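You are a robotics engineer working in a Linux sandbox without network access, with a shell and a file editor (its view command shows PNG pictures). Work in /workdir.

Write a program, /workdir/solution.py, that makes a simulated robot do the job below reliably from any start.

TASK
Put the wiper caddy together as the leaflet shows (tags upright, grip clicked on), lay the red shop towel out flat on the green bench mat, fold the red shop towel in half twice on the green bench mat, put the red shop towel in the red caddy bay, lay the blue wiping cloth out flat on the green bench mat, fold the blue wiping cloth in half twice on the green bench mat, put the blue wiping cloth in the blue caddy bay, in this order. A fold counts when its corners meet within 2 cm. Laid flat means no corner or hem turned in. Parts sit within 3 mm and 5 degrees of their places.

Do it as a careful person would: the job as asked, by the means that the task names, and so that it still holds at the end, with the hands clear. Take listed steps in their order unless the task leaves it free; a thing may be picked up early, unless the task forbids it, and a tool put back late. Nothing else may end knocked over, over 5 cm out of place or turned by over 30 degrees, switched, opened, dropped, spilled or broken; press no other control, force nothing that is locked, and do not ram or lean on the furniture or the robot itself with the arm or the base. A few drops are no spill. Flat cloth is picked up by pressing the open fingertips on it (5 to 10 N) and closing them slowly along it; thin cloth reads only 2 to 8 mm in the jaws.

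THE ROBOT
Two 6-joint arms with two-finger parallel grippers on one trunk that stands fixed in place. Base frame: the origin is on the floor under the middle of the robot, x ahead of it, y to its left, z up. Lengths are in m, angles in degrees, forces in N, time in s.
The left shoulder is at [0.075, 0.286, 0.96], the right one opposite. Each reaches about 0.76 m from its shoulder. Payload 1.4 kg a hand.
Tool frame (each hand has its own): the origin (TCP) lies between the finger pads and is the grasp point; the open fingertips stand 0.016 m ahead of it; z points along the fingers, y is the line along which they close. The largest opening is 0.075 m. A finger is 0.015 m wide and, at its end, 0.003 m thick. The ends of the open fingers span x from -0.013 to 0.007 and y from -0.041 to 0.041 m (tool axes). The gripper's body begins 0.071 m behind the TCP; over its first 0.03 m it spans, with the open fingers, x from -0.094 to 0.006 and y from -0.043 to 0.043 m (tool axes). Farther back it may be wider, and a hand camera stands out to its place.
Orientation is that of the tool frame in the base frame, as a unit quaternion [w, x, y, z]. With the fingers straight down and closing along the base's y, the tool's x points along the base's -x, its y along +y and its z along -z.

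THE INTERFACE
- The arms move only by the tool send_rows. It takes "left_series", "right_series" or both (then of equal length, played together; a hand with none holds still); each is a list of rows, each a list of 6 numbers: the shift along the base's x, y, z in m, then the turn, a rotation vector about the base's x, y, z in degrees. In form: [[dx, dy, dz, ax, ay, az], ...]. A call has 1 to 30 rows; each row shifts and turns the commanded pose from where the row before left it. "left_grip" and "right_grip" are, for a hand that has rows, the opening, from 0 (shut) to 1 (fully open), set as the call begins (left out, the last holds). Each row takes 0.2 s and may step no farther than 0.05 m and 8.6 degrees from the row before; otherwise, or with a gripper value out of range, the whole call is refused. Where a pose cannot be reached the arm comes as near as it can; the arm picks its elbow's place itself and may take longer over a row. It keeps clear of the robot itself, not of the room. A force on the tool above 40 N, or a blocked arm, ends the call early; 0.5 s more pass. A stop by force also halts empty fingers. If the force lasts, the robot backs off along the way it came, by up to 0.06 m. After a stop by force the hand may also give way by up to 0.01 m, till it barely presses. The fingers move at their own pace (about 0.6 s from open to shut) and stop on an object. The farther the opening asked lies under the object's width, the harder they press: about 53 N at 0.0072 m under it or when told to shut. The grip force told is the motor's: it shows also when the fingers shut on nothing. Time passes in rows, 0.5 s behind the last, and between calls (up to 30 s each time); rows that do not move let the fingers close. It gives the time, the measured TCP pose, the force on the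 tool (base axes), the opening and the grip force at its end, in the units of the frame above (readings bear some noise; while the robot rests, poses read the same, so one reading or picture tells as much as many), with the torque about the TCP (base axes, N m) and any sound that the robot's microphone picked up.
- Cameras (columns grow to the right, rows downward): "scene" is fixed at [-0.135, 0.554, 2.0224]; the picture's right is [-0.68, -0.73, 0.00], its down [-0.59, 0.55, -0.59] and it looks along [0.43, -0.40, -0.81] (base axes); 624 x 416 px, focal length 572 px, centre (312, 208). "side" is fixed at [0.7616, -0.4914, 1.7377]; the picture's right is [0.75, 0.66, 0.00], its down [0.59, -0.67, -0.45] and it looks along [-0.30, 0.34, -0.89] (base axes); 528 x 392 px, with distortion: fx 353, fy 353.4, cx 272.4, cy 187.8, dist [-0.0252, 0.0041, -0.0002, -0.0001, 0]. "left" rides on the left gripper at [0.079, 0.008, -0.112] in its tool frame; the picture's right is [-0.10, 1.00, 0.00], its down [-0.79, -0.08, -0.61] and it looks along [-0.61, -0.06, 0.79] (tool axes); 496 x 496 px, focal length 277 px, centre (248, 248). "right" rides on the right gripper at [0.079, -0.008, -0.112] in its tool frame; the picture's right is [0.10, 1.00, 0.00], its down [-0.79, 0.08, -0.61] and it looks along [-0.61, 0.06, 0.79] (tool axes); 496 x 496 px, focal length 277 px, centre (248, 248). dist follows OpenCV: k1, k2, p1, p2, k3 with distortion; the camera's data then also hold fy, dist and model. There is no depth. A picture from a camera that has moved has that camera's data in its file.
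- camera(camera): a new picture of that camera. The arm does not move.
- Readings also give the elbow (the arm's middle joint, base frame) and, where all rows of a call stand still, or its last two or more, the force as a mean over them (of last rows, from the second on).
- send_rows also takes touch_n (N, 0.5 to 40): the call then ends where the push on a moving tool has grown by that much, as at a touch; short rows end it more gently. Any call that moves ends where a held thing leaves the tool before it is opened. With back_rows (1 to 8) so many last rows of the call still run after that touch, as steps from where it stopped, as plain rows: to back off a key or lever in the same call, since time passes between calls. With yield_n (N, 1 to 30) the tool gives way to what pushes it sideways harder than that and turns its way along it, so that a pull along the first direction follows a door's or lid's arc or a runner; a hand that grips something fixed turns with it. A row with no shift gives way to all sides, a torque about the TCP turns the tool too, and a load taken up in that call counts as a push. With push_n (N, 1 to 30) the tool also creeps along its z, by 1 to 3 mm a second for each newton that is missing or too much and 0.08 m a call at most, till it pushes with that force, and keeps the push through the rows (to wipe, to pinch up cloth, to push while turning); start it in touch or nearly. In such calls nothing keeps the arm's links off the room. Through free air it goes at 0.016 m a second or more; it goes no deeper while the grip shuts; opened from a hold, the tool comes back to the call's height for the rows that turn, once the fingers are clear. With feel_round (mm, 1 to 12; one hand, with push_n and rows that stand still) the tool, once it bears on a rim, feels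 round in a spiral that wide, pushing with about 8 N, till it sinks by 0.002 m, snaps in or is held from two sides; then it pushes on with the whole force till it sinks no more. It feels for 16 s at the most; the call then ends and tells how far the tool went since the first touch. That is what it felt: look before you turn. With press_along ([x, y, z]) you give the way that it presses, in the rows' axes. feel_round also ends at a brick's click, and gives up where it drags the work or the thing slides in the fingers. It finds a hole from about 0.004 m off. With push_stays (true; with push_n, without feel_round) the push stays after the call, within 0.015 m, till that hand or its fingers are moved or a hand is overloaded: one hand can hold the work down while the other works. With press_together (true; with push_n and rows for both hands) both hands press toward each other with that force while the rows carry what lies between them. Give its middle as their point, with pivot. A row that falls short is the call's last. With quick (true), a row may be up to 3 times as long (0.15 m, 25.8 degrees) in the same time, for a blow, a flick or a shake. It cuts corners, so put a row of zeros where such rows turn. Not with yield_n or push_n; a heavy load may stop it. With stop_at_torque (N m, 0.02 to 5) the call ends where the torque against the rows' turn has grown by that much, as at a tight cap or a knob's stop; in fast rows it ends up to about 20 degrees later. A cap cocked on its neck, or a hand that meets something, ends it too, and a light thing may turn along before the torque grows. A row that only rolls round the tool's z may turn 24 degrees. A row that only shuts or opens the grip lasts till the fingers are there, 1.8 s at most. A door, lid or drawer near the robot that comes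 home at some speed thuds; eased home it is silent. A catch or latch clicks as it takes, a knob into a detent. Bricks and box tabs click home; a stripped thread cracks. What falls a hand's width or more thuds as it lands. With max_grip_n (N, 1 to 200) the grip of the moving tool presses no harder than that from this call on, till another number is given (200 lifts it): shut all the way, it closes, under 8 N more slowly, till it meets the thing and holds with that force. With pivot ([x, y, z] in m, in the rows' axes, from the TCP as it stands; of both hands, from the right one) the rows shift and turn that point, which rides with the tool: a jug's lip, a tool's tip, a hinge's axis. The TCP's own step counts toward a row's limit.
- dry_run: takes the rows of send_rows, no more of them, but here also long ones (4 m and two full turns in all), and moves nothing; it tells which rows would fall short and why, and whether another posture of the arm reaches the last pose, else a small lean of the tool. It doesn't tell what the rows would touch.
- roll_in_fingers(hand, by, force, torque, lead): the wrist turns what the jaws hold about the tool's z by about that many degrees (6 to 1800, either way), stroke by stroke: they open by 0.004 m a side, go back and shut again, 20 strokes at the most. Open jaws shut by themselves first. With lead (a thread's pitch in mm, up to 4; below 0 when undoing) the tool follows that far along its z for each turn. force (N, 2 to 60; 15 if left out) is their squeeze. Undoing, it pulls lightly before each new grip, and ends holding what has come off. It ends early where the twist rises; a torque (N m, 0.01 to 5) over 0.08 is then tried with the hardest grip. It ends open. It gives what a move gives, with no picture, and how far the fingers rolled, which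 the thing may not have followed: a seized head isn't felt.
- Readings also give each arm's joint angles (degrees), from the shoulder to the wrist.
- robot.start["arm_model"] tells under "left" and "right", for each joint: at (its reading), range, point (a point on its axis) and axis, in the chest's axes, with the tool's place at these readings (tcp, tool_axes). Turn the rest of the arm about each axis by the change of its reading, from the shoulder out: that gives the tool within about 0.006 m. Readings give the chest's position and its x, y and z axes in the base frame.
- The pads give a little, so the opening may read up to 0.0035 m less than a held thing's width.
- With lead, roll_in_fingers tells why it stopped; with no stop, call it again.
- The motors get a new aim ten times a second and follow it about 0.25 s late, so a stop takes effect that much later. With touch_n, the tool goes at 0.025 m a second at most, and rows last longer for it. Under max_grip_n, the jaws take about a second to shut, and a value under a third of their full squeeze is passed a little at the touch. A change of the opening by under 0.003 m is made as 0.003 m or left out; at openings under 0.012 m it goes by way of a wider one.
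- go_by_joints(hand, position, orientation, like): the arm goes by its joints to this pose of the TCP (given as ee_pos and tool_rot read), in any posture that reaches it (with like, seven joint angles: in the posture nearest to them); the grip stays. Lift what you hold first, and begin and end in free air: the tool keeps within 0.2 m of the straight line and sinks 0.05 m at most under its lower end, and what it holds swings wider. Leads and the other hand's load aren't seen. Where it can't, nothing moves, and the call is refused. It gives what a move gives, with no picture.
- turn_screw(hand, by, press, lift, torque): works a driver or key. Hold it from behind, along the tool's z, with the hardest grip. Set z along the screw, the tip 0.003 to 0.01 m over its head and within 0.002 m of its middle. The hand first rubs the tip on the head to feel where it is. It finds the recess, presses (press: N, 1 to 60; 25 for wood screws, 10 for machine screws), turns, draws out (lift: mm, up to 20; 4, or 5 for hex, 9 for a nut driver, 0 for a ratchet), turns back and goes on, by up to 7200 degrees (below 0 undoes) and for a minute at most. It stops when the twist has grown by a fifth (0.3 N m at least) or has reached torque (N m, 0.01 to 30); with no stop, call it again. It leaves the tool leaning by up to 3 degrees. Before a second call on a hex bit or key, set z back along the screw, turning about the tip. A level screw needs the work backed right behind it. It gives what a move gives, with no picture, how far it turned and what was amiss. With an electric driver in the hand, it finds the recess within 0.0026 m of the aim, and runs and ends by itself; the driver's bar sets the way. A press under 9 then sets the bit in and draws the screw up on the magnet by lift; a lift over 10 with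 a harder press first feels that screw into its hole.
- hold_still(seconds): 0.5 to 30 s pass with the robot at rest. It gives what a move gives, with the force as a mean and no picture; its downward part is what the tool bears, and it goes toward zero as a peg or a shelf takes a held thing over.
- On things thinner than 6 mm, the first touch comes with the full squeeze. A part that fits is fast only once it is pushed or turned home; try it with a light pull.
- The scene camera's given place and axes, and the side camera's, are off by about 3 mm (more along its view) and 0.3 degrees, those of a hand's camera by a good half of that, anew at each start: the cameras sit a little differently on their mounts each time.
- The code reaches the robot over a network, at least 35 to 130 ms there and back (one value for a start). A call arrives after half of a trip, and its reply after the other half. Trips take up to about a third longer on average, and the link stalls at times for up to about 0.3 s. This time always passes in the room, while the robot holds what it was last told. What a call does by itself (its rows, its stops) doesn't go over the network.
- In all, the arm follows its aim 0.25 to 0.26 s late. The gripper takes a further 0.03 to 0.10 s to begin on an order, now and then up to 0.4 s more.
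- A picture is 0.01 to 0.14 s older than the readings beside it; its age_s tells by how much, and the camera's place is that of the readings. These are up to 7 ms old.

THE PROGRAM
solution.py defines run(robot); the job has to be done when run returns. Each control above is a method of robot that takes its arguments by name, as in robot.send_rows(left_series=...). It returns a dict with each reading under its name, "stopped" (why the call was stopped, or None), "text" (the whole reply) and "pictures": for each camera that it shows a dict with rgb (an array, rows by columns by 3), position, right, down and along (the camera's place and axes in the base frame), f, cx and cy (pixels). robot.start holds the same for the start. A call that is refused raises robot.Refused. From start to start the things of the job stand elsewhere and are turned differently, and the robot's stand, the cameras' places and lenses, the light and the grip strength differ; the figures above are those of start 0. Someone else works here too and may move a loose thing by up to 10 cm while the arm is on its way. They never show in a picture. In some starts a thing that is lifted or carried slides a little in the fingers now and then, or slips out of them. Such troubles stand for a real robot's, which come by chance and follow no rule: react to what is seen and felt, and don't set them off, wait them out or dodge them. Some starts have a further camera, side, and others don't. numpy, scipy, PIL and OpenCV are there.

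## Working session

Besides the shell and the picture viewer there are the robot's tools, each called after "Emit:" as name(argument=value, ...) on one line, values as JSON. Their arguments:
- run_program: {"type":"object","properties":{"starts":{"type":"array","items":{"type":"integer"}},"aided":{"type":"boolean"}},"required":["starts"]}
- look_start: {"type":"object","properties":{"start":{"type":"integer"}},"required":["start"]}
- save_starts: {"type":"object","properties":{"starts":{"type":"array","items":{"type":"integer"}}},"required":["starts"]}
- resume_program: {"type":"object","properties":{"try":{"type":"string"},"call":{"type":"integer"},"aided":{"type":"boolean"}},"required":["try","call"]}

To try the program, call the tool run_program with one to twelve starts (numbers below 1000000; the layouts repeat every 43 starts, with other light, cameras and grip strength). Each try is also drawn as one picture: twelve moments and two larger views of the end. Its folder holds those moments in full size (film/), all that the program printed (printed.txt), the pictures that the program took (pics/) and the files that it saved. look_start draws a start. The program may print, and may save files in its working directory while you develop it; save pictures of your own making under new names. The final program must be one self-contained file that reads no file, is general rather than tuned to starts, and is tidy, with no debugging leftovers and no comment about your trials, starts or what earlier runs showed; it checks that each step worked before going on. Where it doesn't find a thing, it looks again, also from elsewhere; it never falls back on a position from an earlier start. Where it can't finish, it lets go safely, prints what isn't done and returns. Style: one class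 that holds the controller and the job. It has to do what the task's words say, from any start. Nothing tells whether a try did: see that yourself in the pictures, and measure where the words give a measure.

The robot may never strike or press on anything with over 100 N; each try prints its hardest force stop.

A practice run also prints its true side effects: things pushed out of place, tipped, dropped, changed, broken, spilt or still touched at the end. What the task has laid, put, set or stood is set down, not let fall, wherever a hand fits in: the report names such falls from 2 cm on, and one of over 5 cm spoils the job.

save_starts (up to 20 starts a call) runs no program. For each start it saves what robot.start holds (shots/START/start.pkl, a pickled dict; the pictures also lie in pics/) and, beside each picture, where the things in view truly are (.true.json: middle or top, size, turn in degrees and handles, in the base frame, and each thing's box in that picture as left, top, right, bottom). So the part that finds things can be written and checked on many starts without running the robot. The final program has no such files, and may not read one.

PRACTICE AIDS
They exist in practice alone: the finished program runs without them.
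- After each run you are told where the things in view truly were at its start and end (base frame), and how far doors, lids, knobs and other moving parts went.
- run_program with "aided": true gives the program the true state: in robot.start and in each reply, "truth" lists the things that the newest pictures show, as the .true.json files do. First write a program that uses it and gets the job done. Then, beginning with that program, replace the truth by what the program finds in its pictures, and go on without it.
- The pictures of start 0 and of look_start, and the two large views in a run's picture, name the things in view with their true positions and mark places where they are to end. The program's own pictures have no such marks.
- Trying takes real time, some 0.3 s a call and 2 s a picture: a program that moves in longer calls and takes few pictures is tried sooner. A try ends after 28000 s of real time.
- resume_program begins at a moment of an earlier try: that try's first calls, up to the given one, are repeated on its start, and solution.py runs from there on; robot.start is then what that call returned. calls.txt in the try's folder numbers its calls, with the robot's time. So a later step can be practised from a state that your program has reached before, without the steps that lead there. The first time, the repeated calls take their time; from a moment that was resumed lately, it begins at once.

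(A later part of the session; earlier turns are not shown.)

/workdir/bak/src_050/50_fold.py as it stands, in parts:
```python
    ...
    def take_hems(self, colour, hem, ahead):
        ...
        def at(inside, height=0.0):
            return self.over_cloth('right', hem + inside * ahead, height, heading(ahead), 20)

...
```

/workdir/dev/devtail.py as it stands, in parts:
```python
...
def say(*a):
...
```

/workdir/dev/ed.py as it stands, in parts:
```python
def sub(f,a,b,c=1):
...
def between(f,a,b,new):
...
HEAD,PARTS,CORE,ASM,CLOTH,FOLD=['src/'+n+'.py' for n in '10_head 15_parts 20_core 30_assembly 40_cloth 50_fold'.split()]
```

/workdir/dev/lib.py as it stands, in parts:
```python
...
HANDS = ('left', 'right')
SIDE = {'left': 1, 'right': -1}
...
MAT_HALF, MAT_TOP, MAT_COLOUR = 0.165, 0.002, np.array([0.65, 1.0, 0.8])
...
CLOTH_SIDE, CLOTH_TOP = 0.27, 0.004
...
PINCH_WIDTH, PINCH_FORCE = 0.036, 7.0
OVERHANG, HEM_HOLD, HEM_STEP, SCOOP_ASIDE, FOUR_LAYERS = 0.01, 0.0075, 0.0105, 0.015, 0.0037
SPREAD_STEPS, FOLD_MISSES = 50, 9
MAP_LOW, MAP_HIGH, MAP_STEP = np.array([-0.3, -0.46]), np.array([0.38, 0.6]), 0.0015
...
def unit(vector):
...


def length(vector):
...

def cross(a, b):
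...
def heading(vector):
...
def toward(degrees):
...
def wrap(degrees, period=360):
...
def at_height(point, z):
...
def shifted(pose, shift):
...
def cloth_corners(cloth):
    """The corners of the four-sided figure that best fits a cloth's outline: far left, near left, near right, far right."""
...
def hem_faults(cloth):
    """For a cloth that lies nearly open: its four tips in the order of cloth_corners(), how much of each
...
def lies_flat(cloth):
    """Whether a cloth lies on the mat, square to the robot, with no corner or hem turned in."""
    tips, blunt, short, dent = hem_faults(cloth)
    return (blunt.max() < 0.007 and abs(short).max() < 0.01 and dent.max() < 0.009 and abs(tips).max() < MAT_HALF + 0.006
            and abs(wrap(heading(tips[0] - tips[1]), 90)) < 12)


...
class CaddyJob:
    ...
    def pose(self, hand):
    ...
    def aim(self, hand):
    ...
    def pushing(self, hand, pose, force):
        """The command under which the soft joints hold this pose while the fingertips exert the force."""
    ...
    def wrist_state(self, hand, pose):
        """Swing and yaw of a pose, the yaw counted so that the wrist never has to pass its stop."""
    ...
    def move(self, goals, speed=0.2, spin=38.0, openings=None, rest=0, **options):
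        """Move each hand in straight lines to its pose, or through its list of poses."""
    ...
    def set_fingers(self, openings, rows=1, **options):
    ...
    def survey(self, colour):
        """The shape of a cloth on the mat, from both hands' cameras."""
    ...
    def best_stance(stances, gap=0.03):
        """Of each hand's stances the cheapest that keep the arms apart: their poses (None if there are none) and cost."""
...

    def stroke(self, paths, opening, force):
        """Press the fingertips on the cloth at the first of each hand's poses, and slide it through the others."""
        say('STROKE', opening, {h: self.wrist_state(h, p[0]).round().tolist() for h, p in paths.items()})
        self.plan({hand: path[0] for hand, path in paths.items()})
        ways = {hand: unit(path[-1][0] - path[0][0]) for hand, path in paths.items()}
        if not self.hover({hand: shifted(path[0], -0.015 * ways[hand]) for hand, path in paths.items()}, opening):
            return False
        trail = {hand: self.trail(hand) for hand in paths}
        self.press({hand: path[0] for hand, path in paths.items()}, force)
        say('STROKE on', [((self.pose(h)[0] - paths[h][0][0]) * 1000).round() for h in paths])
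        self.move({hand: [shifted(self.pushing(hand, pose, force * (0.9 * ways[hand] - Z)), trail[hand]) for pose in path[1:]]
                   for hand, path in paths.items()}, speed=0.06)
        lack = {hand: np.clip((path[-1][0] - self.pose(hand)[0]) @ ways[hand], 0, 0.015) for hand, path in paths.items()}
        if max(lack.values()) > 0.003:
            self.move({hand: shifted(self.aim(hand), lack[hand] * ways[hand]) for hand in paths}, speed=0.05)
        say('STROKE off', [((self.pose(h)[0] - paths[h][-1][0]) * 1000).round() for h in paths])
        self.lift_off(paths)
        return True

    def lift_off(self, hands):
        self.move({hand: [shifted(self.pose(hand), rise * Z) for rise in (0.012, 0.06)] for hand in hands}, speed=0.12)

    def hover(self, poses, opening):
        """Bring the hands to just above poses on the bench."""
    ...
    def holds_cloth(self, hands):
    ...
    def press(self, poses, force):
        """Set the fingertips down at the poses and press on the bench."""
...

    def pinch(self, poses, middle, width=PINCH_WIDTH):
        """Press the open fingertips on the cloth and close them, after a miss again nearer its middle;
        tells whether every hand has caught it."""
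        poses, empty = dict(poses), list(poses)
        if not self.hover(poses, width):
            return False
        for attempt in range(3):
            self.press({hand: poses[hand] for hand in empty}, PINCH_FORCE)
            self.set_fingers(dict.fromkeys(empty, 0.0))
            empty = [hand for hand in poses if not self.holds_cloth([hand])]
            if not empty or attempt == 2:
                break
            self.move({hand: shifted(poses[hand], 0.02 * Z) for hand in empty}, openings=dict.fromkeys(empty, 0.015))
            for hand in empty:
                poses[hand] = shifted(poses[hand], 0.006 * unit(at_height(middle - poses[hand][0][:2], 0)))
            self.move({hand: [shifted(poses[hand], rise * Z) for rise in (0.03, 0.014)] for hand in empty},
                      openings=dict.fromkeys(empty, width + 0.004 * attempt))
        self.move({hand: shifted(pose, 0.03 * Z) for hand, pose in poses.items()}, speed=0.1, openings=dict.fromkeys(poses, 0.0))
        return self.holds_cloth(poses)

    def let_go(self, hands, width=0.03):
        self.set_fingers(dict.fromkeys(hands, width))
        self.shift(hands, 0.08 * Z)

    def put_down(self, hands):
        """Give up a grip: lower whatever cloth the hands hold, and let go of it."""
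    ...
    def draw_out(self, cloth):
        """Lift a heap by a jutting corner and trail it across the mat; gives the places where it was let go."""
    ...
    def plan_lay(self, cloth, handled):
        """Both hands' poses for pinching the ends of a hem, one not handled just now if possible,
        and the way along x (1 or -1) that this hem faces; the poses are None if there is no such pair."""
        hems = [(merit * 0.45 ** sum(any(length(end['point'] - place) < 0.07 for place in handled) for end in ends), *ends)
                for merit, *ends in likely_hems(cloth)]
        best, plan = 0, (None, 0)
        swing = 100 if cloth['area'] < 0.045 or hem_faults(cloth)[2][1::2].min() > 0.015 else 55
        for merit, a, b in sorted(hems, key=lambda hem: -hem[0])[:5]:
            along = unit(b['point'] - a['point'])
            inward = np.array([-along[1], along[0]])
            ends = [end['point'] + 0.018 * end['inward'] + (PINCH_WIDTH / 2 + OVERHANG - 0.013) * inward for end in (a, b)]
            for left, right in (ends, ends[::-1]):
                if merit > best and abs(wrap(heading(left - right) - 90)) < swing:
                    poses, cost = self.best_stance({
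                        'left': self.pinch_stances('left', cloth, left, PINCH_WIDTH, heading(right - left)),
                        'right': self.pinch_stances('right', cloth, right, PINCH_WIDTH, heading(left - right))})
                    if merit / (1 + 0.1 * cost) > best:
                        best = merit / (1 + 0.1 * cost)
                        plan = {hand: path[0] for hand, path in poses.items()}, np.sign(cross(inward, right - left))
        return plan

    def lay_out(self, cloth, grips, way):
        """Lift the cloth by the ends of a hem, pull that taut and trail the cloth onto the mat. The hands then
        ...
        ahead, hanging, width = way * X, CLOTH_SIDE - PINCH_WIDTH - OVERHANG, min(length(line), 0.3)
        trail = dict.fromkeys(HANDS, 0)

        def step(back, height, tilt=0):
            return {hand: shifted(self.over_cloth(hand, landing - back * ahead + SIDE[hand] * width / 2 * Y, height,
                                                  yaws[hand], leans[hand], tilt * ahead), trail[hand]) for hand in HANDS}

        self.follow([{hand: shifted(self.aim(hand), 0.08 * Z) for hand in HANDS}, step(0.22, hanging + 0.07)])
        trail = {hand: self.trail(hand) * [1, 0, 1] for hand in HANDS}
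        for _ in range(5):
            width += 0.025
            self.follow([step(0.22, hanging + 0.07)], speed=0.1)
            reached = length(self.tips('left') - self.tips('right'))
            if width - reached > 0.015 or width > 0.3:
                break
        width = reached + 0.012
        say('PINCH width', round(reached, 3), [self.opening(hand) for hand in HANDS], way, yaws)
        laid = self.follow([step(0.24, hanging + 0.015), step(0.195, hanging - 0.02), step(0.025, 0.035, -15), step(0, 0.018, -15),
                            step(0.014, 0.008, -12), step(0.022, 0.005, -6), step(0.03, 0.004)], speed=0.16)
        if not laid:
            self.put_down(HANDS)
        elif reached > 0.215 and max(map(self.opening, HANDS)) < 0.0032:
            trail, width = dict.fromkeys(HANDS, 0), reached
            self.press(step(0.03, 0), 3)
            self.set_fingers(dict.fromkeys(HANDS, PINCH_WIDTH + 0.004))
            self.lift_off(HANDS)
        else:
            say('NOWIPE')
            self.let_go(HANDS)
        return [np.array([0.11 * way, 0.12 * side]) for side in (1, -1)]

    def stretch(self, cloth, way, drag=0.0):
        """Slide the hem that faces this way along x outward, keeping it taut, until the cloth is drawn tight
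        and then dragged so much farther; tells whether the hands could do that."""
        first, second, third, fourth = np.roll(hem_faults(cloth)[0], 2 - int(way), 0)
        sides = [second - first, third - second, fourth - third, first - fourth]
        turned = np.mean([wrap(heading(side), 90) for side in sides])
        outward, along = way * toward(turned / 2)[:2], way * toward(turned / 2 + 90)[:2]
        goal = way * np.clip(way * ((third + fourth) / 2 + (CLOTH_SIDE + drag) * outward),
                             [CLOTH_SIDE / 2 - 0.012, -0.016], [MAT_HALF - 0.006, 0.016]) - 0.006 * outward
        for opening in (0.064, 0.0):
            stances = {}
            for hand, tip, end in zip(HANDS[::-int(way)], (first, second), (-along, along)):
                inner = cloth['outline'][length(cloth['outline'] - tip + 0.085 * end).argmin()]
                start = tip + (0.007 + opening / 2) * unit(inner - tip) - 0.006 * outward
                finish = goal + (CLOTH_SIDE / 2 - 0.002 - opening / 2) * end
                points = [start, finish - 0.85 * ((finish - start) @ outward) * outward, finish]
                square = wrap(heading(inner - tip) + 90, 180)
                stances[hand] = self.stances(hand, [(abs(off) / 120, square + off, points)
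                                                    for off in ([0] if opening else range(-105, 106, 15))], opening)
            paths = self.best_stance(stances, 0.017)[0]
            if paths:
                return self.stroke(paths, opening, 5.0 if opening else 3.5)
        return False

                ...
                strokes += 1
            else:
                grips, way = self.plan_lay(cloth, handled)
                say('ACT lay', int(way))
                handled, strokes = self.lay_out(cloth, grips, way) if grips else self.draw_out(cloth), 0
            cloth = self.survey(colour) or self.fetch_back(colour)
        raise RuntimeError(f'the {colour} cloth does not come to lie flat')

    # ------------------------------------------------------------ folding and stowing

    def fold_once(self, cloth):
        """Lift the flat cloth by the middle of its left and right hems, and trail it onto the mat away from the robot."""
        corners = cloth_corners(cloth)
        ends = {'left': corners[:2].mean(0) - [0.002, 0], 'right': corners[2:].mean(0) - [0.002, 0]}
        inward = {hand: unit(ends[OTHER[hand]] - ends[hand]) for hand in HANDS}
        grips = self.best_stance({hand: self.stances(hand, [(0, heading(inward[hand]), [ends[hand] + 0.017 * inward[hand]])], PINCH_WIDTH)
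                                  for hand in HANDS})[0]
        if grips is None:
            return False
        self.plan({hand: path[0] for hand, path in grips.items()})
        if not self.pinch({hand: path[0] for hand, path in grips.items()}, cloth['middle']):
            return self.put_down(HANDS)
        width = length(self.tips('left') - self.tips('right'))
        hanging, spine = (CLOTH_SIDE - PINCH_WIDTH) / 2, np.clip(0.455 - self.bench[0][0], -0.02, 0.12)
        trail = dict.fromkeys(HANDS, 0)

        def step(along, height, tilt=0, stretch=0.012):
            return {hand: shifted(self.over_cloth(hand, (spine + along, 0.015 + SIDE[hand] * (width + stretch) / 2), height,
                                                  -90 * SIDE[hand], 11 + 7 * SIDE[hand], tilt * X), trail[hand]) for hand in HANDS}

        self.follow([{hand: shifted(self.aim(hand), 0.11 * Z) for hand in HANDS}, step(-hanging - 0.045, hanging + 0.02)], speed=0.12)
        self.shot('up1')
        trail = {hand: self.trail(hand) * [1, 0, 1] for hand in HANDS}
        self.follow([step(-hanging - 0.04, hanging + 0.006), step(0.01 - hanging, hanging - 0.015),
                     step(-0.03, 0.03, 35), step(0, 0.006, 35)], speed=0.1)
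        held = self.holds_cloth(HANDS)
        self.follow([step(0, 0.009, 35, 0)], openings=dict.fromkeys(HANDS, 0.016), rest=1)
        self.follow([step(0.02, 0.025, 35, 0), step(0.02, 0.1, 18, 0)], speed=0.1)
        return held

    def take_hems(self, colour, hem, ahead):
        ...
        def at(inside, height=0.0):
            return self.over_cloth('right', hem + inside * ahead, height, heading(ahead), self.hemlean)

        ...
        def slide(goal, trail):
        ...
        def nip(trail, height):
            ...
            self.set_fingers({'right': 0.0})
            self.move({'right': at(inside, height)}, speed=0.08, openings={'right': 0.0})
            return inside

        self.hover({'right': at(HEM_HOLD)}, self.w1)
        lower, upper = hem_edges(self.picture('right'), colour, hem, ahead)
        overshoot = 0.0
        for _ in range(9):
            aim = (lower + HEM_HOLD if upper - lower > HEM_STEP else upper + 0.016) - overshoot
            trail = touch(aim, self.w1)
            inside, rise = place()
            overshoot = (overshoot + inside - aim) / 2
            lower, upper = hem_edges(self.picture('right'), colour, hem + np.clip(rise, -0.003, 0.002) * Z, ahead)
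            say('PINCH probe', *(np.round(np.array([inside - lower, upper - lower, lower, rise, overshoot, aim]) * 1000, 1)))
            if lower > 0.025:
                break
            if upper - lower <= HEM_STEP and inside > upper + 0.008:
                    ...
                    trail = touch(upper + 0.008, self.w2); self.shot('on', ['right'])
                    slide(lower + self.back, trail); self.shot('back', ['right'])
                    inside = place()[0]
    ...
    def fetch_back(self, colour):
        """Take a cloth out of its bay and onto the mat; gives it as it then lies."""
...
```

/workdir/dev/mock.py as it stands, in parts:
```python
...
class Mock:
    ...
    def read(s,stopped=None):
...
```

```bash
cd /workdir; grep -n "stroke\|lift_off\|hover(" src/30_assembly.py; cat > /tmp/e.py <<'E'
from ed import *
between(CLOTH, "    def stroke(self, paths, opening, force):", "    def lift_off(self, hands):", '''    def slide(self, legs, force):
        """Press the fingertips on what lies under them and slide it along legs, each of which is a path for every hand."""
        trail = {hand: self.trail(hand) for hand in legs[0]}
        self.press({hand: path[0] for hand, path in legs[0].items()}, force)
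        say('STROKE on', [((self.pose(h)[0] - p[0][0]) * 1000).round() for h, p in legs[0].items()])
        for paths in legs:
            ways = {hand: unit(path[-1][0] - path[0][0]) for hand, path in paths.items()}
            if not self.move({hand: [shifted(self.pushing(hand, pose, force * (0.9 * ways[hand] - Z)), trail[hand]) for pose in path[1:]]
                              for hand, path in paths.items()}, speed=0.06):
                return
            lack = {hand: np.clip((path[-1][0] - self.pose(hand)[0]) @ ways[hand], 0, 0.015) for hand, path in paths.items()}
            if max(lack.values()) > 0.003:
                self.move({hand: shifted(self.aim(hand), lack[hand] * ways[hand]) for hand in paths}, speed=0.05)
            say('STROKE off', [((self.pose(h)[0] - paths[h][-1][0]) * 1000).round() for h in paths])

    def stroke(self, legs, opening, force):
        """Come down from above, slide along the legs and lift off; tells whether the hands got there."""
        say('STROKE', opening, {h: self.wrist_state(h, p[0]).round().tolist() for h, p in legs[0].items()})
        self.plan({hand: path[0] for hand, path in legs[0].items()})
        if not self.hover({hand: shifted(path[0], 0.015 * unit(path[0][0] - path[-1][0])) for hand, path in legs[0].items()}, opening):
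            return False
        self.slide(legs, force)
        self.lift_off(legs[0])
        return True

''')
between(CLOTH, "    def pinch(self, poses, middle, width=PINCH_WIDTH):", "    def let_go(", '''    def nip(self, poses):
        """Press the open fingertips on the cloth and close them; gives the hands that have caught nothing."""
        self.press(poses, PINCH_FORCE)
        self.set_fingers(dict.fromkeys(poses, 0.0))
        return [hand for hand in poses if not self.holds_cloth([hand])]

    def pinch(self, poses, middle, width=PINCH_WIDTH):
        """Pinch up the cloth, after a miss again nearer its middle; tells whether every hand has caught it."""
        poses, empty = dict(poses), list(poses)
        if not self.hover(poses, width):
            return False
        for attempt in range(3):
            self.nip({hand: poses[hand] for hand in empty})
            empty = [hand for hand in poses if not self.holds_cloth([hand])]
            if not empty or attempt == 2:
                break
            self.move({hand: shifted(poses[hand], 0.02 * Z) for hand in empty}, openings=dict.fromkeys(empty, 0.015))
            for hand in empty:
                poses[hand] = shifted(poses[hand], 0.006 * unit(at_height(middle - poses[hand][0][:2], 0)))
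            self.move({hand: [shifted(poses[hand], rise * Z) for rise in (0.03, 0.014)] for hand in empty},
                      openings=dict.fromkeys(empty, width + 0.004 * attempt))
        self.move({hand: shifted(pose, 0.03 * Z) for hand, pose in poses.items()}, speed=0.1, openings=dict.fromkeys(poses, 0.0))
        return self.holds_cloth(poses)

    def unpinch(self, poses, width):
        """Press the fingertips down and open them, which draws the pinched ridges flat."""
        self.press(poses, 3)
        self.set_fingers(dict.fromkeys(poses, width))
        self.lift_off(poses)

''')
sub(FOLD, '''            self.press(step(0.03, 0), 3)
            self.set_fingers(dict.fromkeys(HANDS, PINCH_WIDTH + 0.004))
            self.lift_off(HANDS)
''', '''            self.unpinch(step(0.03, 0), PINCH_WIDTH + 0.004)
''')
sub(FOLD, '''        trail = {hand: self.trail(hand) * [1, 0, 1] for hand in HANDS}
        for _ in range(5):''', '''        trail = {hand: self.trail(hand) * [1, 0, 1] for hand in HANDS}
        if min(self.tips(hand)[2] for hand in HANDS) < hanging + 0.03:
            say('ACT held down')
            self.put_down(HANDS)
            return [pose[0][:2] for pose in grips.values()]
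        for _ in range(5):''')
between(FOLD, "    def stretch(self, cloth, way, drag=0.0):", "    # ------------------------------------------------------------ folding and stowing", '''    def stretch(self, cloth, way):
        """Slide the hem that faces this way along x outward, keeping it taut, until the cloth is drawn tight;
        tells whether the hands could do that."""
        first, second, third, fourth = np.roll(hem_faults(cloth)[0], 2 - way, 0)
        sides = [second - first, third - second, fourth - third, first - fourth]
        turned = np.mean([wrap(heading(side), 90) for side in sides])
        outward, along = way * toward(turned / 2)[:2], way * toward(turned / 2 + 90)[:2]
        tight = CLOTH_SIDE + 0.01 + abs((third - fourth) @ outward) / 2
        inset = (0.0045 + 0.0015 * way) * outward
        goal = way * np.clip(way * ((third + fourth) / 2 + tight * outward), [CLOTH_SIDE / 2 - 0.008, -0.016], [MAT_HALF - 0.006, 0.016])
        for opening in (0.064, 0.0):
            stances = {}
            for hand, tip, end in zip(HANDS[::-way], (first, second), (-along, along)):
                inner = cloth['outline'][length(cloth['outline'] - tip + 0.085 * end).argmin()]
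                start = tip + (0.007 + opening / 2) * unit(inner - tip) - inset
                finish = goal + (CLOTH_SIDE / 2 - 0.002 - opening / 2) * end - inset
                finish += max(0, (start - finish) @ outward + 0.004) * outward
                points = [start, finish - 0.85 * ((finish - start) @ outward) * outward, finish]
                square = wrap(heading(inner - tip) + 90, 180)
                stances[hand] = self.stances(hand, [(abs(off) / 120, square + off, points)
                                                    for off in ([0] if opening else range(-105, 106, 15))], opening)
            paths = self.best_stance(stances, 0.017)[0]
            if paths:
                return self.stroke([paths], opening, 5.0 if opening else 3.5)
        return False

    def comb(self, cloth, way):
        """Slide the hem that faces this way along x over the edge of the mat and back, so that the edge
        strips open what is turned under; tells whether the hands could do that."""
        corners, blunt = (np.roll(values, 2 - way, 0)[:2] for values in (cloth_corners(cloth), hem_faults(cloth)[1]))
        for opening, margin in ((0.045, 0.005), (0.0, 0.005), (0.0, 0.02)):
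            stances = {}
            for hand, corner in zip(HANDS[::-way], corners):
                start = corner - [way * (0.022 + 1.4 * max(blunt.max(), 0.008)), SIDE[hand] * (0.012 + opening / 2)]
                out = np.array([way * max(MAT_HALF - margin, way * start[0] + 0.005), start[1]])
                stances[hand] = self.stances(hand, [(abs(yaw) / 120, yaw, [start, out, out - [way * 0.06, 0]])
                                                    for yaw in ([0] if opening else range(-105, 106, 15))], opening)
            paths = self.best_stance(stances, 0.017)[0]
            if paths:
                legs = [{hand: path[leg:leg + 2] for hand, path in paths.items()} for leg in (0, 1)]
                return self.stroke(legs, opening, 4.0 if opening else 2.8)
        return False

    def pull_apart(self, cloth, side):
        """Slide the ends of the left (1) or right (-1) hem apart until it is tight; tells whether the hands could do that.
        The hand that reaches across comes and goes low, under the other arm."""
        tips = np.roll(hem_faults(cloth)[0], 1 - side, 0)[:2]
        along = unit(tips[1] - tips[0])
        inside = 0.012 * np.array([-along[1], along[0]])
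        middle = np.clip(tips.mean(0), [-0.015, -1], [0.015, 1])
        routes = [[tip + inside - 0.006 * end, middle + inside + (CLOTH_SIDE / 2 - 0.002) * end]
                  for tip, end in zip(tips, (-along, along))]
        paths = min((self.best_stance({hand: self.stances(hand, [(abs(yaw) / 150, yaw, route) for yaw in range(-120, 121, 20)], 0.0)
                                       for hand, route in zip(hands, routes)}, 0.025)
                     for hands in (HANDS, HANDS[::-1])), key=lambda choice: choice[1])[0]
        if paths is None:
            return False
        self.plan({hand: path[0] for hand, path in paths.items()})
        aside = {hand: shifted(path[0], 0.035 * Z + 0.09 * (SIDE[hand] - side) * Y) for hand, path in paths.items()}
        ready = self.move({hand: [aside[hand], shifted(path[0], 0.016 * Z + 0.015 * unit(path[0][0] - path[1][0]))]
                           for hand, path in paths.items()}, openings=dict.fromkeys(HANDS, 0.0))
        if ready:
            self.slide([paths], 3.5)
        self.move({hand: [shifted(self.pose(hand), 0.025 * Z), aside[hand]] for hand in HANDS}, speed=0.15)
        return ready

    def smooth(self, cloth, due, done):
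        """Make the next stroke on a cloth that lies nearly open, and tell whether one was worth making. due lists
        the hems, by the way they face, that are to be drawn out next, and done the strokes since the cloth was laid."""
        _, blunt, short, _ = hem_faults(cloth)
        if len(done) >= STROKES or cloth['area'] < 0.042 or blunt.max() > 0.02 or abs(short[1::2] if due else short).max() > 0.033:
            return False
        last = {way: stroke for stroke, way in done if stroke != self.pull_apart}
        combs = [(self.comb, way) for way in (1, -1) if last.get(way) != self.comb and done.count((self.comb, way)) < 2]
        tucked = [comb for comb in combs if np.roll(blunt, 2 - comb[1])[:2].max() > 0.0065]
        if due:
            way = due.pop(0)
            strokes = [comb for comb in tucked if comb[1] == way] + [(self.stretch, way)]
        else:
            strokes = [(self.pull_apart, side) for side in (1, -1) if short[1 - side] > 0.01]
            strokes += combs if strokes else [(self.stretch, 1), (self.stretch, -1)][::1 if short[3] > short[1] else -1]
            strokes = tucked + [stroke for stroke in strokes if done.count(stroke) < 1 + (stroke[0] == self.stretch)]
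        for stroke, way in strokes:
            done.append((stroke, way))
            say('ACT', stroke.__name__[0].upper(), way)
            if stroke(cloth, way):
                if stroke == self.comb:
                    due[:] = -way, way
                return True
        return False

    def spread(self, cloth):
        """Lay a cloth out flat on the mat; gives it as it then lies."""
        colour, handled, due, done = cloth['colour'], [], [], []
        for _ in range(SPREAD_STEPS):
            if lies_flat(cloth):
                return cloth
            if abs(cloth['middle']).max() > MAT_HALF:
                handled, due, done = self.draw_out(cloth), [], []
            elif not self.smooth(cloth, due, done):
                grips, way = self.plan_lay(cloth, handled)
                say('ACT lay', way)
                handled = self.lay_out(cloth, grips, way) if grips else self.draw_out(cloth)
                due, done = [-way, way] if grips else [], []
            cloth = self.survey(colour) or self.fetch_back(colour)
        raise RuntimeError(f'the {colour} cloth does not come to lie flat')

''')
sub(FOLD, "np.sign(cross(inward, right - left))", "1 if cross(inward, right - left) > 0 else -1")
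sub(FOLD, "{'left': corners[:2].mean(0) - [0.002, 0], 'right': corners[2:].mean(0) - [0.002, 0]}", "{'left': corners[:2].mean(0), 'right': corners[2:].mean(0)}")
between(FOLD, "        grips = self.best_stance({hand: self.stances(hand, [(0, heading(inward[hand])", "        width = length(self.tips('left') - self.tips('right'))\n        hanging, spine", '''        paths = self.best_stance({hand: self.stances(hand, [(0, heading(inward[hand]), [ends[hand] + 0.017 * inward[hand]])], self.wide)
                                  for hand in HANDS})[0]
        grips = paths and {hand: path[0] for hand, path in paths.items()}
        if not (grips and self.hover(grips, self.wide)):
            return False
        self.plan(grips)
        if self.nip(grips):
            say('ACT miss')
            self.unpinch(grips, self.wide)
            return False
        self.move({hand: shifted(pose, 0.03 * Z) for hand, pose in grips.items()}, speed=0.1, openings=dict.fromkeys(HANDS, 0.0))
        if not self.holds_cloth(HANDS):
            say('ACT lost')
            self.unpinch(grips, self.wide)
            return False
''')
sub(FOLD, "hanging, spine = (CLOTH_SIDE - PINCH_WIDTH) / 2,", "hanging, spine = (CLOTH_SIDE - self.wide) / 2,")
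sub(FOLD, "heading(ahead), self.hemlean)", "heading(ahead), 20)")
s=open(FOLD).read().replace("self.w1","0.042").replace("self.w2","0.026").replace("self.back","0.012").replace("upper + 0.016)","upper + 0.02)"); open(FOLD,'w').write(s)
sub(HEAD, "SPREAD_STEPS, FOLD_MISSES = 50, 9", "SPREAD_STEPS, STROKES, FOLD_MISSES = 80, 10, 12")
sub(HEAD, "blunt.max() < 0.007 and abs(short).max() < 0.01 and dent.max() < 0.009 and abs(tips).max() < MAT_HALF + 0.006\n            and", "blunt.max() < 0.007 and all(abs(short) < [0.01, 0.013] * 2) and dent.max() < 0.009\n            and abs(tips).max() < MAT_HALF + 0.006 and")
E
cd dev; PYTHONPATH=.:$PYTHONPATH python3 /tmp/e.py; cat ed.py; cat ../src/30_assembly.py
```

```text
169:                self.stroke({'right': path}, 0.0, 3.0)
def sub(f,a,b,c=1):
    f='/workdir/'+f; s=open(f).read(); assert s.count(a)>=1,(f,a); open(f,'w').write(s.replace(a,b) if c==0 else s.replace(a,b,c))
def between(f,a,b,new):
    f='/workdir/'+f; s=open(f).read(); i=s.index(a); k=s.index(b,i) if b else len(s); open(f,'w').write(s[:i]+new+s[k:])
HEAD,PARTS,CORE,ASM,CLOTH,FOLD=['src/'+n+'.py' for n in '10_head 15_parts 20_core 30_assembly 40_cloth 50_fold'.split()]

    # ------------------------------------------------------------ finding and taking the parts

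    def gap_to_things(self, hand, pose, opening, but=None):
        """The least distance from a hand to the caddy and the parts, and from all but its fingers to the bench."""
        centres, radii = (values[6:] for values in self.balls(hand, pose))
        jaws = jaw_points(pose, opening)
        boxes = [(compose(self.caddy, (np.array(foot), np.eye(3))), size) for foot, size in CADDY_WALLS]
        boxes += [(self.leaflet, LEAFLET_SIZE)] + [(place, PART_SIZE[name]) for name, place in self.parts.items() if name != but]
        return min((centres[:, 2] - radii).min(),
                   *(min(box_gap(jaws, *box).min(), (box_gap(centres, *box) - radii).min()) for box in boxes))

    def fly(self, goals, height=0.15, **options):
        """Move the hands to their poses over the top of everything on the bench."""
        return self.move({hand: [(at_height(position, max(position[2], height)), rotation)
                                 for position, rotation in (self.aim(hand), goal)] + [goal]
                          for hand, goal in goals.items()}, **options)

    def places_on_bench(self, low, high, step):
        """A grid of points on the bench, the mat and the caddy's floor, and how far outside the caddy each lies."""
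        places = level_grid(low, high, step, 0.0).reshape(-1, 3)
        outside = (abs(carried(inverse(self.caddy), places)[:, :2]) - CADDY_HALF).max(1)
        places[:, 2] = np.where(outside < 0, PATCH_TOP, MAT_TOP * (abs(places).max(1) < MAT_HALF))
        return places, outside

    def find_part(self, name):
        """Search the bench for a part, and make sure of it from close by; gives the close views."""
        places, outside = self.places_on_bench((-0.18, -0.59), (0.45, 0.2), 0.004)
        beyond = carried(inverse(self.leaflet), places)
        left = (beyond[:, 0] < 0.02) | (abs(beyond[:, 1]) > LEAFLET_SIZE[1] / 2 - 0.02)
        in_the_open = (beyond[:, 0] < -0.01) | (beyond[:, 1] < -0.35)
        for attempt in range(4):
            if attempt or not self.overview:
                self.overview = []
                for target, yaw in OVERVIEW:
                    self.fly({'right': self.view_pose('right', target, 0.4, yaw + 12 * attempt, 26)}, openings={'right': 0.0})
                    self.overview.append(self.look('right'))
            for roll, where in ((0, places[left & (outside > 0.01)] + PART_FOOT[name] * Z),
                                (PART_ROLLS[name][0], places[left & in_the_open])):
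                place = search_part(name, self.overview, where, roll)[0]
                views = self.inspect_part(name, place)
                if views:
                    return views
                if attempt:
                    left &= length((places - carried(place, PART_SIZE[name][2] / 2 * Z))[:, :2]) > 0.03
        raise RuntimeError(f'the {name} is not to be found')

    def inspect_part(self, name, place):
        """Fix a part's pose, standing or fallen, from two close views; gives them, or None if the part is not there."""
        views = []
        middle = carried(place, PART_SIZE[name][2] / 2 * Z)
        for off in (-45, 15):
            self.fly({'right': self.view_pose('right', middle * [1, 1, 2], 0.24, self.bearing('right', middle) + off, 28)},
                     openings={'right': 0.03})
            views.append(self.look('right'))
        place, match = search_part(name, views, self.places_on_bench(middle - 0.015, middle + 0.015, 0.003)[0] + PART_FOOT[name] * Z)
        near = self.places_on_bench(middle - 0.03, middle + 0.03, 0.004)[0]
        fits = [(*search_part(name, views, near, roll), roll) for roll in PART_ROLLS[name]]
        fallen, fallen_match, _ = max(fits, key=lambda fit: fit[1] + 0.04 * (fit[2] > 75))
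        say('INSPECT', name, round(match, 2), place[0].round(3), round(heading(place[1][:, 0])), [round(float(f[1]), 2) for f in fits], self.truly(name))
        if fallen_match > max(match + 0.02, PART_MATCH + 0.18 * (name == 'divider')) and fallen[1][2, 2] < 0.96:
            place = lettering_up(name, views, fallen) if 'tag' in name else fallen
            say('FALLEN', carried(place, PART_SIZE[name][2] / 2 * Z).round(3), place[1][:, 0].round(2), place[1][:, 2].round(2))
        elif match < PART_MATCH:
            return None
        self.parts[name] = place
        return views

    def plan_grasp(self, name):
        """The right hand's most upright pose, and its opening, for taking a part across its thickness."""
        place, size = self.parts[name], PART_SIZE[name]
        if name == 'grip':
            choices = itertools.product(range(-24, 65, 4), range(-32, 33, 4), (0, 15, -15, 30, -30, 42, -42, 54, -54),
                                        (0, 0.015, 0.028), (0.021, 0.016, 0.01))
        else:
            choices = itertools.product(range(-24, 67, 3), [0], range(-15, 16, 5), (0, 0.008, 0.015), (0.48 * size[2], 0.027))
        choices = sorted(choices, key=lambda c: np.hypot(c[0], 1.5 * c[1]) + abs(c[2]) + 700 * c[3] - 2500 * c[4])
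        for (lean, roll, skew, nearer, overlap), way in itertools.product(choices, (0, 180)):
            rotation = turn(Z, way + skew) @ turn(X, roll) @ hand_rotation(0, lean)
            tips = at_height(0.006 * rotation[:, 2] - nearer * toward(way), size[2] - overlap)
            pose = compose(place, (tips - FINGERTIP * rotation[:, 2], rotation))
            if arm_joints('right', compose(self.bench, pose))[1] < -0.12:
                continue
            path = [pose, shifted(pose, 0.03 * Z), shifted(pose, -0.02 * pose[1][:, 2])]
            if min(self.room('right', p) for p in path) > 3:
                opening = next((width for width in np.arange(size[1] + 0.015, FULL_OPENING, 0.004)
                                if box_gap(jaw_points(pose, width), place, size).min() > 0.003), None)
                if (opening and jaw_points(pose, opening)[:, 2].min() > 0.003
                        and all(self.gap_to_things('right', p, opening, name) > 0.003 for p in path)):
                    say('GRASP', name, lean, roll, skew, nearer, overlap, way, round(opening, 3))
                    return pose, opening
        raise RuntimeError(f'the {name} is out of reach')

    def holds_part(self, name):
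        return -0.0036 < self.opening('right') - PART_SIZE[name][1] < 0.006

    def take_part(self, name, views, wary):
        """Grasp a part and lift it clear; gives its pose in the right hand, or None if that failed.
        When wary, the hand stays off unless its last look shows the part still there."""
        grasp, opening = self.plan_grasp(name)
        back = -grasp[1][:, 2]
        self.fly({'right': shifted(grasp, 0.02 * back + 0.035 * Z)}, openings={'right': opening}, max_grip_n=200)
        views = views + [self.look('right')]
        planned = self.parts[name]
        say('LAST', fit_standing_part(name, views[-1:], planned)[1])
        if wary and fit_standing_part(name, views[-1:], planned)[1] < PART_MATCH / 2:
            return None
        place = fit_standing_part(name, views, planned)[0]
        grasp = compose(place, compose(inverse(planned), grasp))
        self.move({'right': shifted(grasp, 0.02 * back + 0.012 * Z)}, speed=0.06)
        self.move_on({'right': grasp}, speed=0.04)
        held = compose(inverse(self.pose('right')), place)
        self.set_fingers({'right': 0.0})
        self.report(name)
        if self.holds_part(name) and abs(held[1][1, 0]) < 0.35:
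            if self.shift(['right'], 0.035 * Z, speed=0.05) and self.holds_part(name):
                del self.parts[name]
                return held
        self.set_fingers({'right': self.opening('right') + 0.015})
        self.shift(['right'], 0.02 * back + 0.03 * Z, speed=0.08)
        return None

    def take_fallen(self, hand, name):
        """Grasp a fallen part in any way, the right hand rather from its top and the left from its foot;
        gives its pose in the hand, or None if that failed."""
        place, choices = self.parts[name], []
        floor = min(carried(place, part_pieces(name, fallen=True)[0])[:, 2].min(), PATCH_TOP)
        for (point, across, width), way, lean in itertools.product(part_holds(name), (1, -1), range(-55, 56, 5)):
            closing, opening = way * place[1] @ across, min(width + 0.017, FULL_OPENING)
            down = unit(closing[2] * closing - Z)
            rotation = np.c_[np.cross(closing, down), closing, down] @ turn(Y, lean)
            pose = carried(place, point) - (FINGERTIP - 0.005 - PART_SIZE[name][1] / 4) * rotation[:, 2], rotation
            sunk = max(0, floor - jaw_points(pose, opening)[:, 2].min())
            if sunk < 0.009 and down[2] < -0.6:
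                cost = (rotation[2, 2] + place[1][:, 2] @ rotation @ [0, 0.01, -0.28 * SIDE[hand]]
                        + (pose[0] - place[0]) @ rotation[:, 0] / 2)
                choices.append((cost, shifted(pose, sunk * Z), opening))
        for _, grasp, opening in sorted(choices, key=lambda choice: choice[0]):
            path = [shifted(grasp, -back * grasp[1][:, 2]) for back in (0.04, 0.014, 0)]
            if all(self.room(hand, pose) > 3 and self.gap_to_things(hand, pose, opening, name) > 0.001 for pose in path):
                break
        else:
            return self.slide_clear(name)
        say('RESCUE', hand, name, self.wrist_state(hand, grasp).round(), opening)
        self.fly({hand: path[0]}, openings={hand: opening}, max_grip_n=200)
        self.move({hand: path[1]}, speed=0.06)
        self.press({hand: grasp}, 1.0)
        held = compose(inverse(self.pose(hand)), place)
        self.set_fingers({hand: 0.0})
        if self.opening(hand) > 0.001:
            del self.parts[name]
            return held
        self.move({hand: path[0]}, openings={hand: opening})
        return None

    def slide_clear(self, name):
        """Set the right fingertips on a fallen part, and slide it toward the middle of the mat, or of the bay that it lies in."""
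        middle = carried(self.parts[name], PART_SIZE[name][2] / 2 * Z)
        within = carried(inverse(self.caddy), middle)
        goal = carried(self.caddy, np.sign(within[0]) * 0.09 * X) if np.all(abs(within[:2]) < CADDY_HALF) else -0.03 * Y
        way = turn(Z, self.random.uniform(-45, 45)) @ (goal - middle) * [1, 1, 0]
        points = [middle + 0.008 * unit(way), middle + (0.008 + min(length(way), 0.06)) * unit(way)]
        for lean, off in sorted(itertools.product(range(-20, 61, 10), range(-105, 106, 15)), key=lambda c: abs(c[0]) + abs(c[1]) / 4):
            rotation = hand_rotation(self.bearing('right', middle) + off, lean)
            path = [(point + PART_SIZE[name][1] / 2 * Z - FINGERTIP * rotation[:, 2], rotation) for point in points]
            if all(self.room('right', pose) > 3 and self.gap_to_things('right', pose, 0, name) > 0.002 for pose in path):
                say('SLIDE', name, lean, off, way.round(3))
                self.fly({'right': shifted(path[0], 0.1 * Z)})
                self.stroke({'right': path}, 0.0, 3.0)
                self.parts[name] = shifted(self.parts[name], 0.7 * (points[1] - points[0]))
                return None
        raise RuntimeError(f'the {name} has fallen where it cannot be reached')

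    def hand_over(self, name):
        """Tip up a part that lies on the mat with the left hand, and take it with the right;
        gives its pose in that hand, or None if that failed."""
        self.park('right')
        held = self.take_fallen('left', name)
        if not held:
            self.park('left')
            return None
        place = np.array([-0.02, 0.02, {'divider': 0.008, 'grip': 0.06}.get(name, 0.04)]), turn(X, 40 if name == 'grip' else 50)
        poses = [compose(place, inverse(compose(held, (np.zeros(3), turn(Z, way))))) for way in (0, 180)]
        pose = min(poses, key=lambda pose: pose[1][2, 2])
        self.move({'left': pose}, speed=0.04, spin=18)
        self.report(name)
        if self.opening('left') > 0.012:
            grasp = shifted(compose(place, top_grasp(name)), self.pose('left')[0] - pose[0] + 0.005 * (name != 'divider') * place[1][:, 2])
            self.fly({'right': shifted(grasp, -0.05 * grasp[1][:, 2])}, openings={'right': PART_SIZE[name][1] + 0.028})
            self.move({'right': grasp}, speed=0.05)
            say('HANDOVER', self.arm_gap({}), self.wrist_state('left', pose).round()); self.report(name)
            self.set_fingers({'right': 0.0})
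        self.set_fingers({'left': self.opening('left') + 0.016})
        self.shift(['left'], -0.06 * pose[1][:, 2], speed=0.08)
        self.park('left')
        return self.show_part(name, inverse(top_grasp(name))) if self.holds_part(name) else None

    def set_on_mat(self, name, held, roll):
        """Set the part in the right hand down on the mat with its top rolled so far toward the right,
        or as nearly so as the hand can."""
        opening = self.opening('right')
        choices = itertools.product(range(-130, 131, 5), range(-180, 180, 10), (0, 180))
        for off, yaw, way in sorted(choices, key=lambda choice: 20 * abs(choice[0]) + abs(choice[1])):
            rotation = turn(Z, yaw) @ turn(X, roll + off) @ turn(Z, way)
            place = shifted(resting(name, rotation), np.array([0, -0.03, MAT_TOP]))
            pose = compose(place, inverse(held))
            if pose[1][2, 2] < -0.36 and self.room('right', pose) > 3 and self.trunk_gap('right', pose) > 0.02:
                pose = shifted(pose, max(0, MAT_TOP - jaw_points(pose, opening)[:, 2].min()) * Z)
                if self.gap_to_things('right', pose, opening) > 0.002:
                    break
        say('SETDOWN', name, off, yaw, self.wrist_state('right', pose).round())
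        self.fly({'right': shifted(pose, 0.012 * Z)})
        if self.opening('right') > 0.001:
            self.move_on({'right': shifted(pose, -0.002 * Z)}, speed=0.03)
            self.report(name)
            self.set_fingers({'right': opening + 0.014})
            self.shift(['right'], -0.04 * pose[1][:, 2] * [1, 1, pose[1][2, 2] < -0.6], speed=0.08)
            self.parts[name] = place

    def handy_place(self, height):
        """An upright pose over the mat that the right hand reaches with ease."""
        return np.array([0.41 - self.bench[0][0], -0.08, height]), np.eye(3)

    def take_anew(self, name, held):
        """Stand the plate in the right hand on the mat and slide the loosened fingers round to a hold
        with which it can be seated; gives its new pose in the hand."""
        lean = next((lean for lean in range(0, 31, 6) if self.can_seat(name, inverse(top_grasp(name, lean - 4)))), 36)
        place = self.handy_place(MAT_TOP)
        pose = compose(place, inverse(self.held_for(place, held)))
        self.fly({'right': shifted(pose, 0.012 * Z)}, CARRY_HEIGHT)
        if self.holds_part(name):
            self.move_on({'right': shifted(pose, -0.001 * Z)}, speed=0.03)
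            place = at_height(compose(self.pose('right'), held)[0], MAT_TOP), place[1]
            self.set_fingers({'right': PART_SIZE[name][1] + 0.006})
            self.move({'right': compose(place, top_grasp(name, lean))}, speed=0.04, spin=25)
            held = compose(inverse(self.pose('right')), place)
            self.set_fingers({'right': 0.0})
            say('ANEW', lean); self.report(name, held)
        return held

    # ------------------------------------------------------------ putting the caddy together

    def seat_of(self, name):
        """Where a part belongs."""
        position, yaw = PART_SEAT[name]
        return compose(self.caddy, (np.array(position), turn(Z, yaw)))

    def held_for(self, place, held):
        """How the hand holds a part, counted that way round in which it best reaches a place with it."""
        across = np.sign(held[1][1, 1]) * Y
        held = held[0] * [1, 0, 1], from_rotvec(np.cross(held[1][:, 1], across)) @ held[1]
        return max((compose(held, (np.zeros(3), turn(Z, way))) for way in (0, 180)),
                   key=lambda held: self.room('right', compose(place, inverse(held))))

    def show_part(self, name, held):
        """Hold a part over the mat, and give its pose in the hand as both hands' cameras show it."""
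        place = self.handy_place(0.04)
        held = self.held_for(place, held)
        self.fly({'right': compose(place, inverse(held)), 'left': self.view_pose('left', place[0], 0.36, -70, 50)}, CARRY_HEIGHT)
        views = [self.look(hand) for hand in HANDS]
        self.park('left')
        tool, pieces = views[1]['tool'], part_pieces(name, fallen=True)
        slides = [compose(tool, compose((np.array([x, 0, z]), turn(Y, angle)), held)) for angle in range(-75, 76, 5)
                  for x in np.arange(-0.018, 0.019, 0.003) for z in np.arange(-0.012, 0.031, 0.003)]
        slid = slides[outline_match(name, pieces, views, [np.array(values) for values in zip(*slides)], 3.0).argmax()]
        fits = [fit_part(name, pieces, views, pose, np.array([0.003, 0.001, 0.003, 0.01, 0.04, 0.01]))
                for pose in (compose(tool, held), slid)]
        say('INHAND', name, [round(float(f[1]), 2) for f in fits], *[((compose(inverse(compose(tool, held)), f[0])[0] * 1000).round(1), np.degrees(to_rotvec(compose(tool, held)[1].T @ f[0][1])).round(1)) for f in fits])
        place, match = fits[int(fits[1][1] > fits[0][1] + 0.04)]
        return compose(inverse(tool), place) if match > PART_MATCH - 0.1 else held

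    def seating_pose(self, name, held, along, aside, height, rise=0.0):
        """The tool's pose with the part it holds so far from its seat, and one end of the part higher by rise."""
        seat, corner, tilt = self.seat_of(name), PART_SIZE[name][0] / 2 * X, from_rotvec(rise / PART_SIZE[name][0] * Y)
        return compose(compose(seat, (corner + [along, aside, height] - tilt @ corner, tilt)), inverse(held))

    def can_seat(self, name, held):
        """Whether the arm has the reach, and the hand the room, to seat a part that is held so."""
        tool = partial(self.seating_pose, name, self.held_for(self.seat_of(name), held), 0, 0)
        above, inside = tool(PART_MOUTH[name] + 0.005, 0.012 * (name != 'grip')), tool(PART_MOUTH[name] - 0.014)
        return (self.room('right', above) > 1 and self.gap_to_things('right', inside, 0.01) > 0.001
                and (name != 'grip' or held[1][2, 2] < -0.993))

    def fit_in(self, name, held):
        """Carry the part in the right hand to its seat and put it in; tells whether it went in."""
        held = self.held_for(self.seat_of(name), held)
        tool, mouth = partial(self.seating_pose, name, held), PART_MOUTH[name]

        def offset():
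            return carried(inverse(self.seat_of(name)), compose(self.pose('right'), held)[0])

        def down_to(height):
            off = offset()
            return self.holds_part(name) and off[2] < height and abs(off[1]) < 0.0045 and abs(off[0]) < 0.0065

        self.fly({'right': tool(0, 0, mouth + 0.025)}, CARRY_HEIGHT)
        if not self.holds_part(name):
            return False
        self.parts[name] = compose(self.pose('right'), held)
        moved = self.look('right')['caddy moved']
        del self.parts[name]
        if moved:
            return False
        self.report(name, held)
        if name == 'grip':
            self.move({'right': tool(0, 0, mouth + 0.01)}, speed=0.05)
            self.move_on({'right': tool(0, 0, mouth + 0.003)}, speed=0.03)
            self.report(name, held)
            self.move_on({'right': tool(0, 0, mouth - 0.009)}, speed=0.03)
            self.report(name, held)
            rim = offset()[2]
            for along in (0, 0.0025, -0.0025, 0.005, -0.005):
                if not down_to(mouth - 0.005) and self.holds_part(name):
                    self.move({'right': [tool(along, 0.003, rim + 0.003), tool(along, 0.003, rim - 0.003),
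                                         tool(along, -0.006, rim - 0.005), tool(along, 0.001, rim - 0.012)]}, speed=0.02)
                    self.report(name, held)
            went_in = down_to(mouth - 0.005) and self.push_home(shifted(self.pose('right'), -offset()[2] * Z))
            self.report(name, held)
        else:
            lead, wall = (0.0035, 0.0) if name == 'divider' else (0.006, 0.005)
            self.move({'right': tool(-lead, wall, mouth + 0.011, 0.012)}, speed=0.05)
            self.move_on({'right': tool(-lead, wall, mouth + 0.005, 0.012)}, speed=0.03)
            self.report(name, held)
            self.move_on({'right': [tool(-lead, -wall, mouth + 0.005, 0.012), tool(-lead, -wall, mouth - 0.006, 0.012),
                                    tool(0.005, -wall, mouth - 0.006, 0.012), tool(0.004, -wall, mouth - 0.008),
                                    tool(0, 0, mouth - 0.014)]}, speed=0.02, spin=8)
            self.report(name, held)
            lowest = next((h for h in np.arange(-0.003, mouth - 0.014, 0.002)
                           if self.gap_to_things('right', tool(0, 0, h), 0.01) > 0.001), mouth - 0.014)
            went_in = down_to(mouth - 0.007) and self.move({'right': tool(0, 0, lowest)}, speed=0.03) and down_to(max(lowest, 0) + 0.007)
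            self.report(name, held)
        if not went_in:
            self.move({'right': tool(0, 0, mouth + 0.02)}, speed=0.04)
        return went_in

    def push_home(self, pose):
        """Push straight down from a pose, ever harder, until a click is heard; tells whether it was."""
        for force in (14, 22, 30):
            self.move({'right': self.pushing('right', pose, -force * Z)}, speed=0.04, rest=1)
            clicked = bool(re.search(r'heard:.*(snap|click)', self.reading['text']))
            if clicked or self.reading['stopped']:
                break
        self.move({'right': pose}, speed=0.08)
        return clicked

    def sits_home(self, name):
        """Whether a part is seen in its seat; its pose is noted if it is seen at all."""
        seat, views = self.seat_of(name), []
        top = carried(seat, PART_SIZE[name][2] * Z)
        for yaw, slant in ((65, 55), (95, 50)) if 'tag' in name else ((-35, 35), (35, 35)):
            self.fly({'right': self.view_pose('right', top, 0.24, yaw, slant)}, openings={'right': 0.03})
            views.append(self.look('right'))
        seat = self.seat_of(name)
        place, match = fit_part(name, part_pieces(name, 0.05), views, seat, np.array([0.002, 0.001, 0.005, 0.01, 0.05, 0.01]))
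        off = compose(inverse(seat), place)
        say('SEAT', name, round(match, 2), (off[0] * 1000).round(1), np.degrees(to_rotvec(off[1])).round(1))
        if match < PART_MATCH - 0.12:
            del self.parts[name]
            return False
        home = off[0][2] < 0.006 and length(to_rotvec(off[1])) < 0.14
        self.parts[name] = seat if home else place
        return home

    def put_in(self, name, held):
        """Put the part in the right hand in its seat, after a miss with a new look at both; tells whether it sits home."""
        for _ in range(4):
            if not self.can_seat(name, held):
                if name == 'grip':
                    break
                held = self.take_anew(name, held)
            if self.holds_part(name) and self.fit_in(name, held):
                self.set_fingers({'right': PART_SIZE[name][1] + 0.012})
                self.shift(['right'], 0.05 * Z, speed=0.08)
                self.parts[name] = self.seat_of(name)
                return self.sits_home(name)
            if self.holds_part(name):
                self.find_caddy()
                held = self.show_part(name, held)
            if not self.holds_part(name):
                return False
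        self.set_on_mat(name, held, 0 if name == 'grip' else 90)
        return False

    def assemble(self, name):
        """Fetch a part and put it in its seat, setting it upright first if it has fallen."""
        views = self.find_part(name)
        for attempt in range(12):
            self.mark('found')
            position, top = self.parts[name][0], self.parts[name][1][:, 2]
            if top[2] > 0.96:
                held, ready = self.take_part(name, views, attempt % 2 == 0), True
            elif length(position) < 0.09 and top[1] < -0.75:
                held, ready = self.hand_over(name), True
            else:
                held, ready = self.take_fallen('right', name), False
            if held and not ready:
                self.set_on_mat(name, held, PART_ROLLS[name][0])
            elif held and self.put_in(name, held):
                return
            views = name in self.parts and self.inspect_part(name, self.parts.pop(name))
            if not views:
                self.overview = []
                views = self.find_part(name)
        raise RuntimeError(f'the {name} does not go into its place')Traceback (most recent call last):
  File "/tmp/e.py", line 199, in <module>
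    s=open(FOLD).read().replace("self.w1","0.042").replace("self.w2","0.026").replace("self.back","0.012").replace("upper + 0.016)","upper + 0.02)"); open(FOLD,'w').write(s)
      ~~~~^^^^^^
FileNotFoundError: [Errno 2] No such file or directory: 'src/50_fold.py'
```

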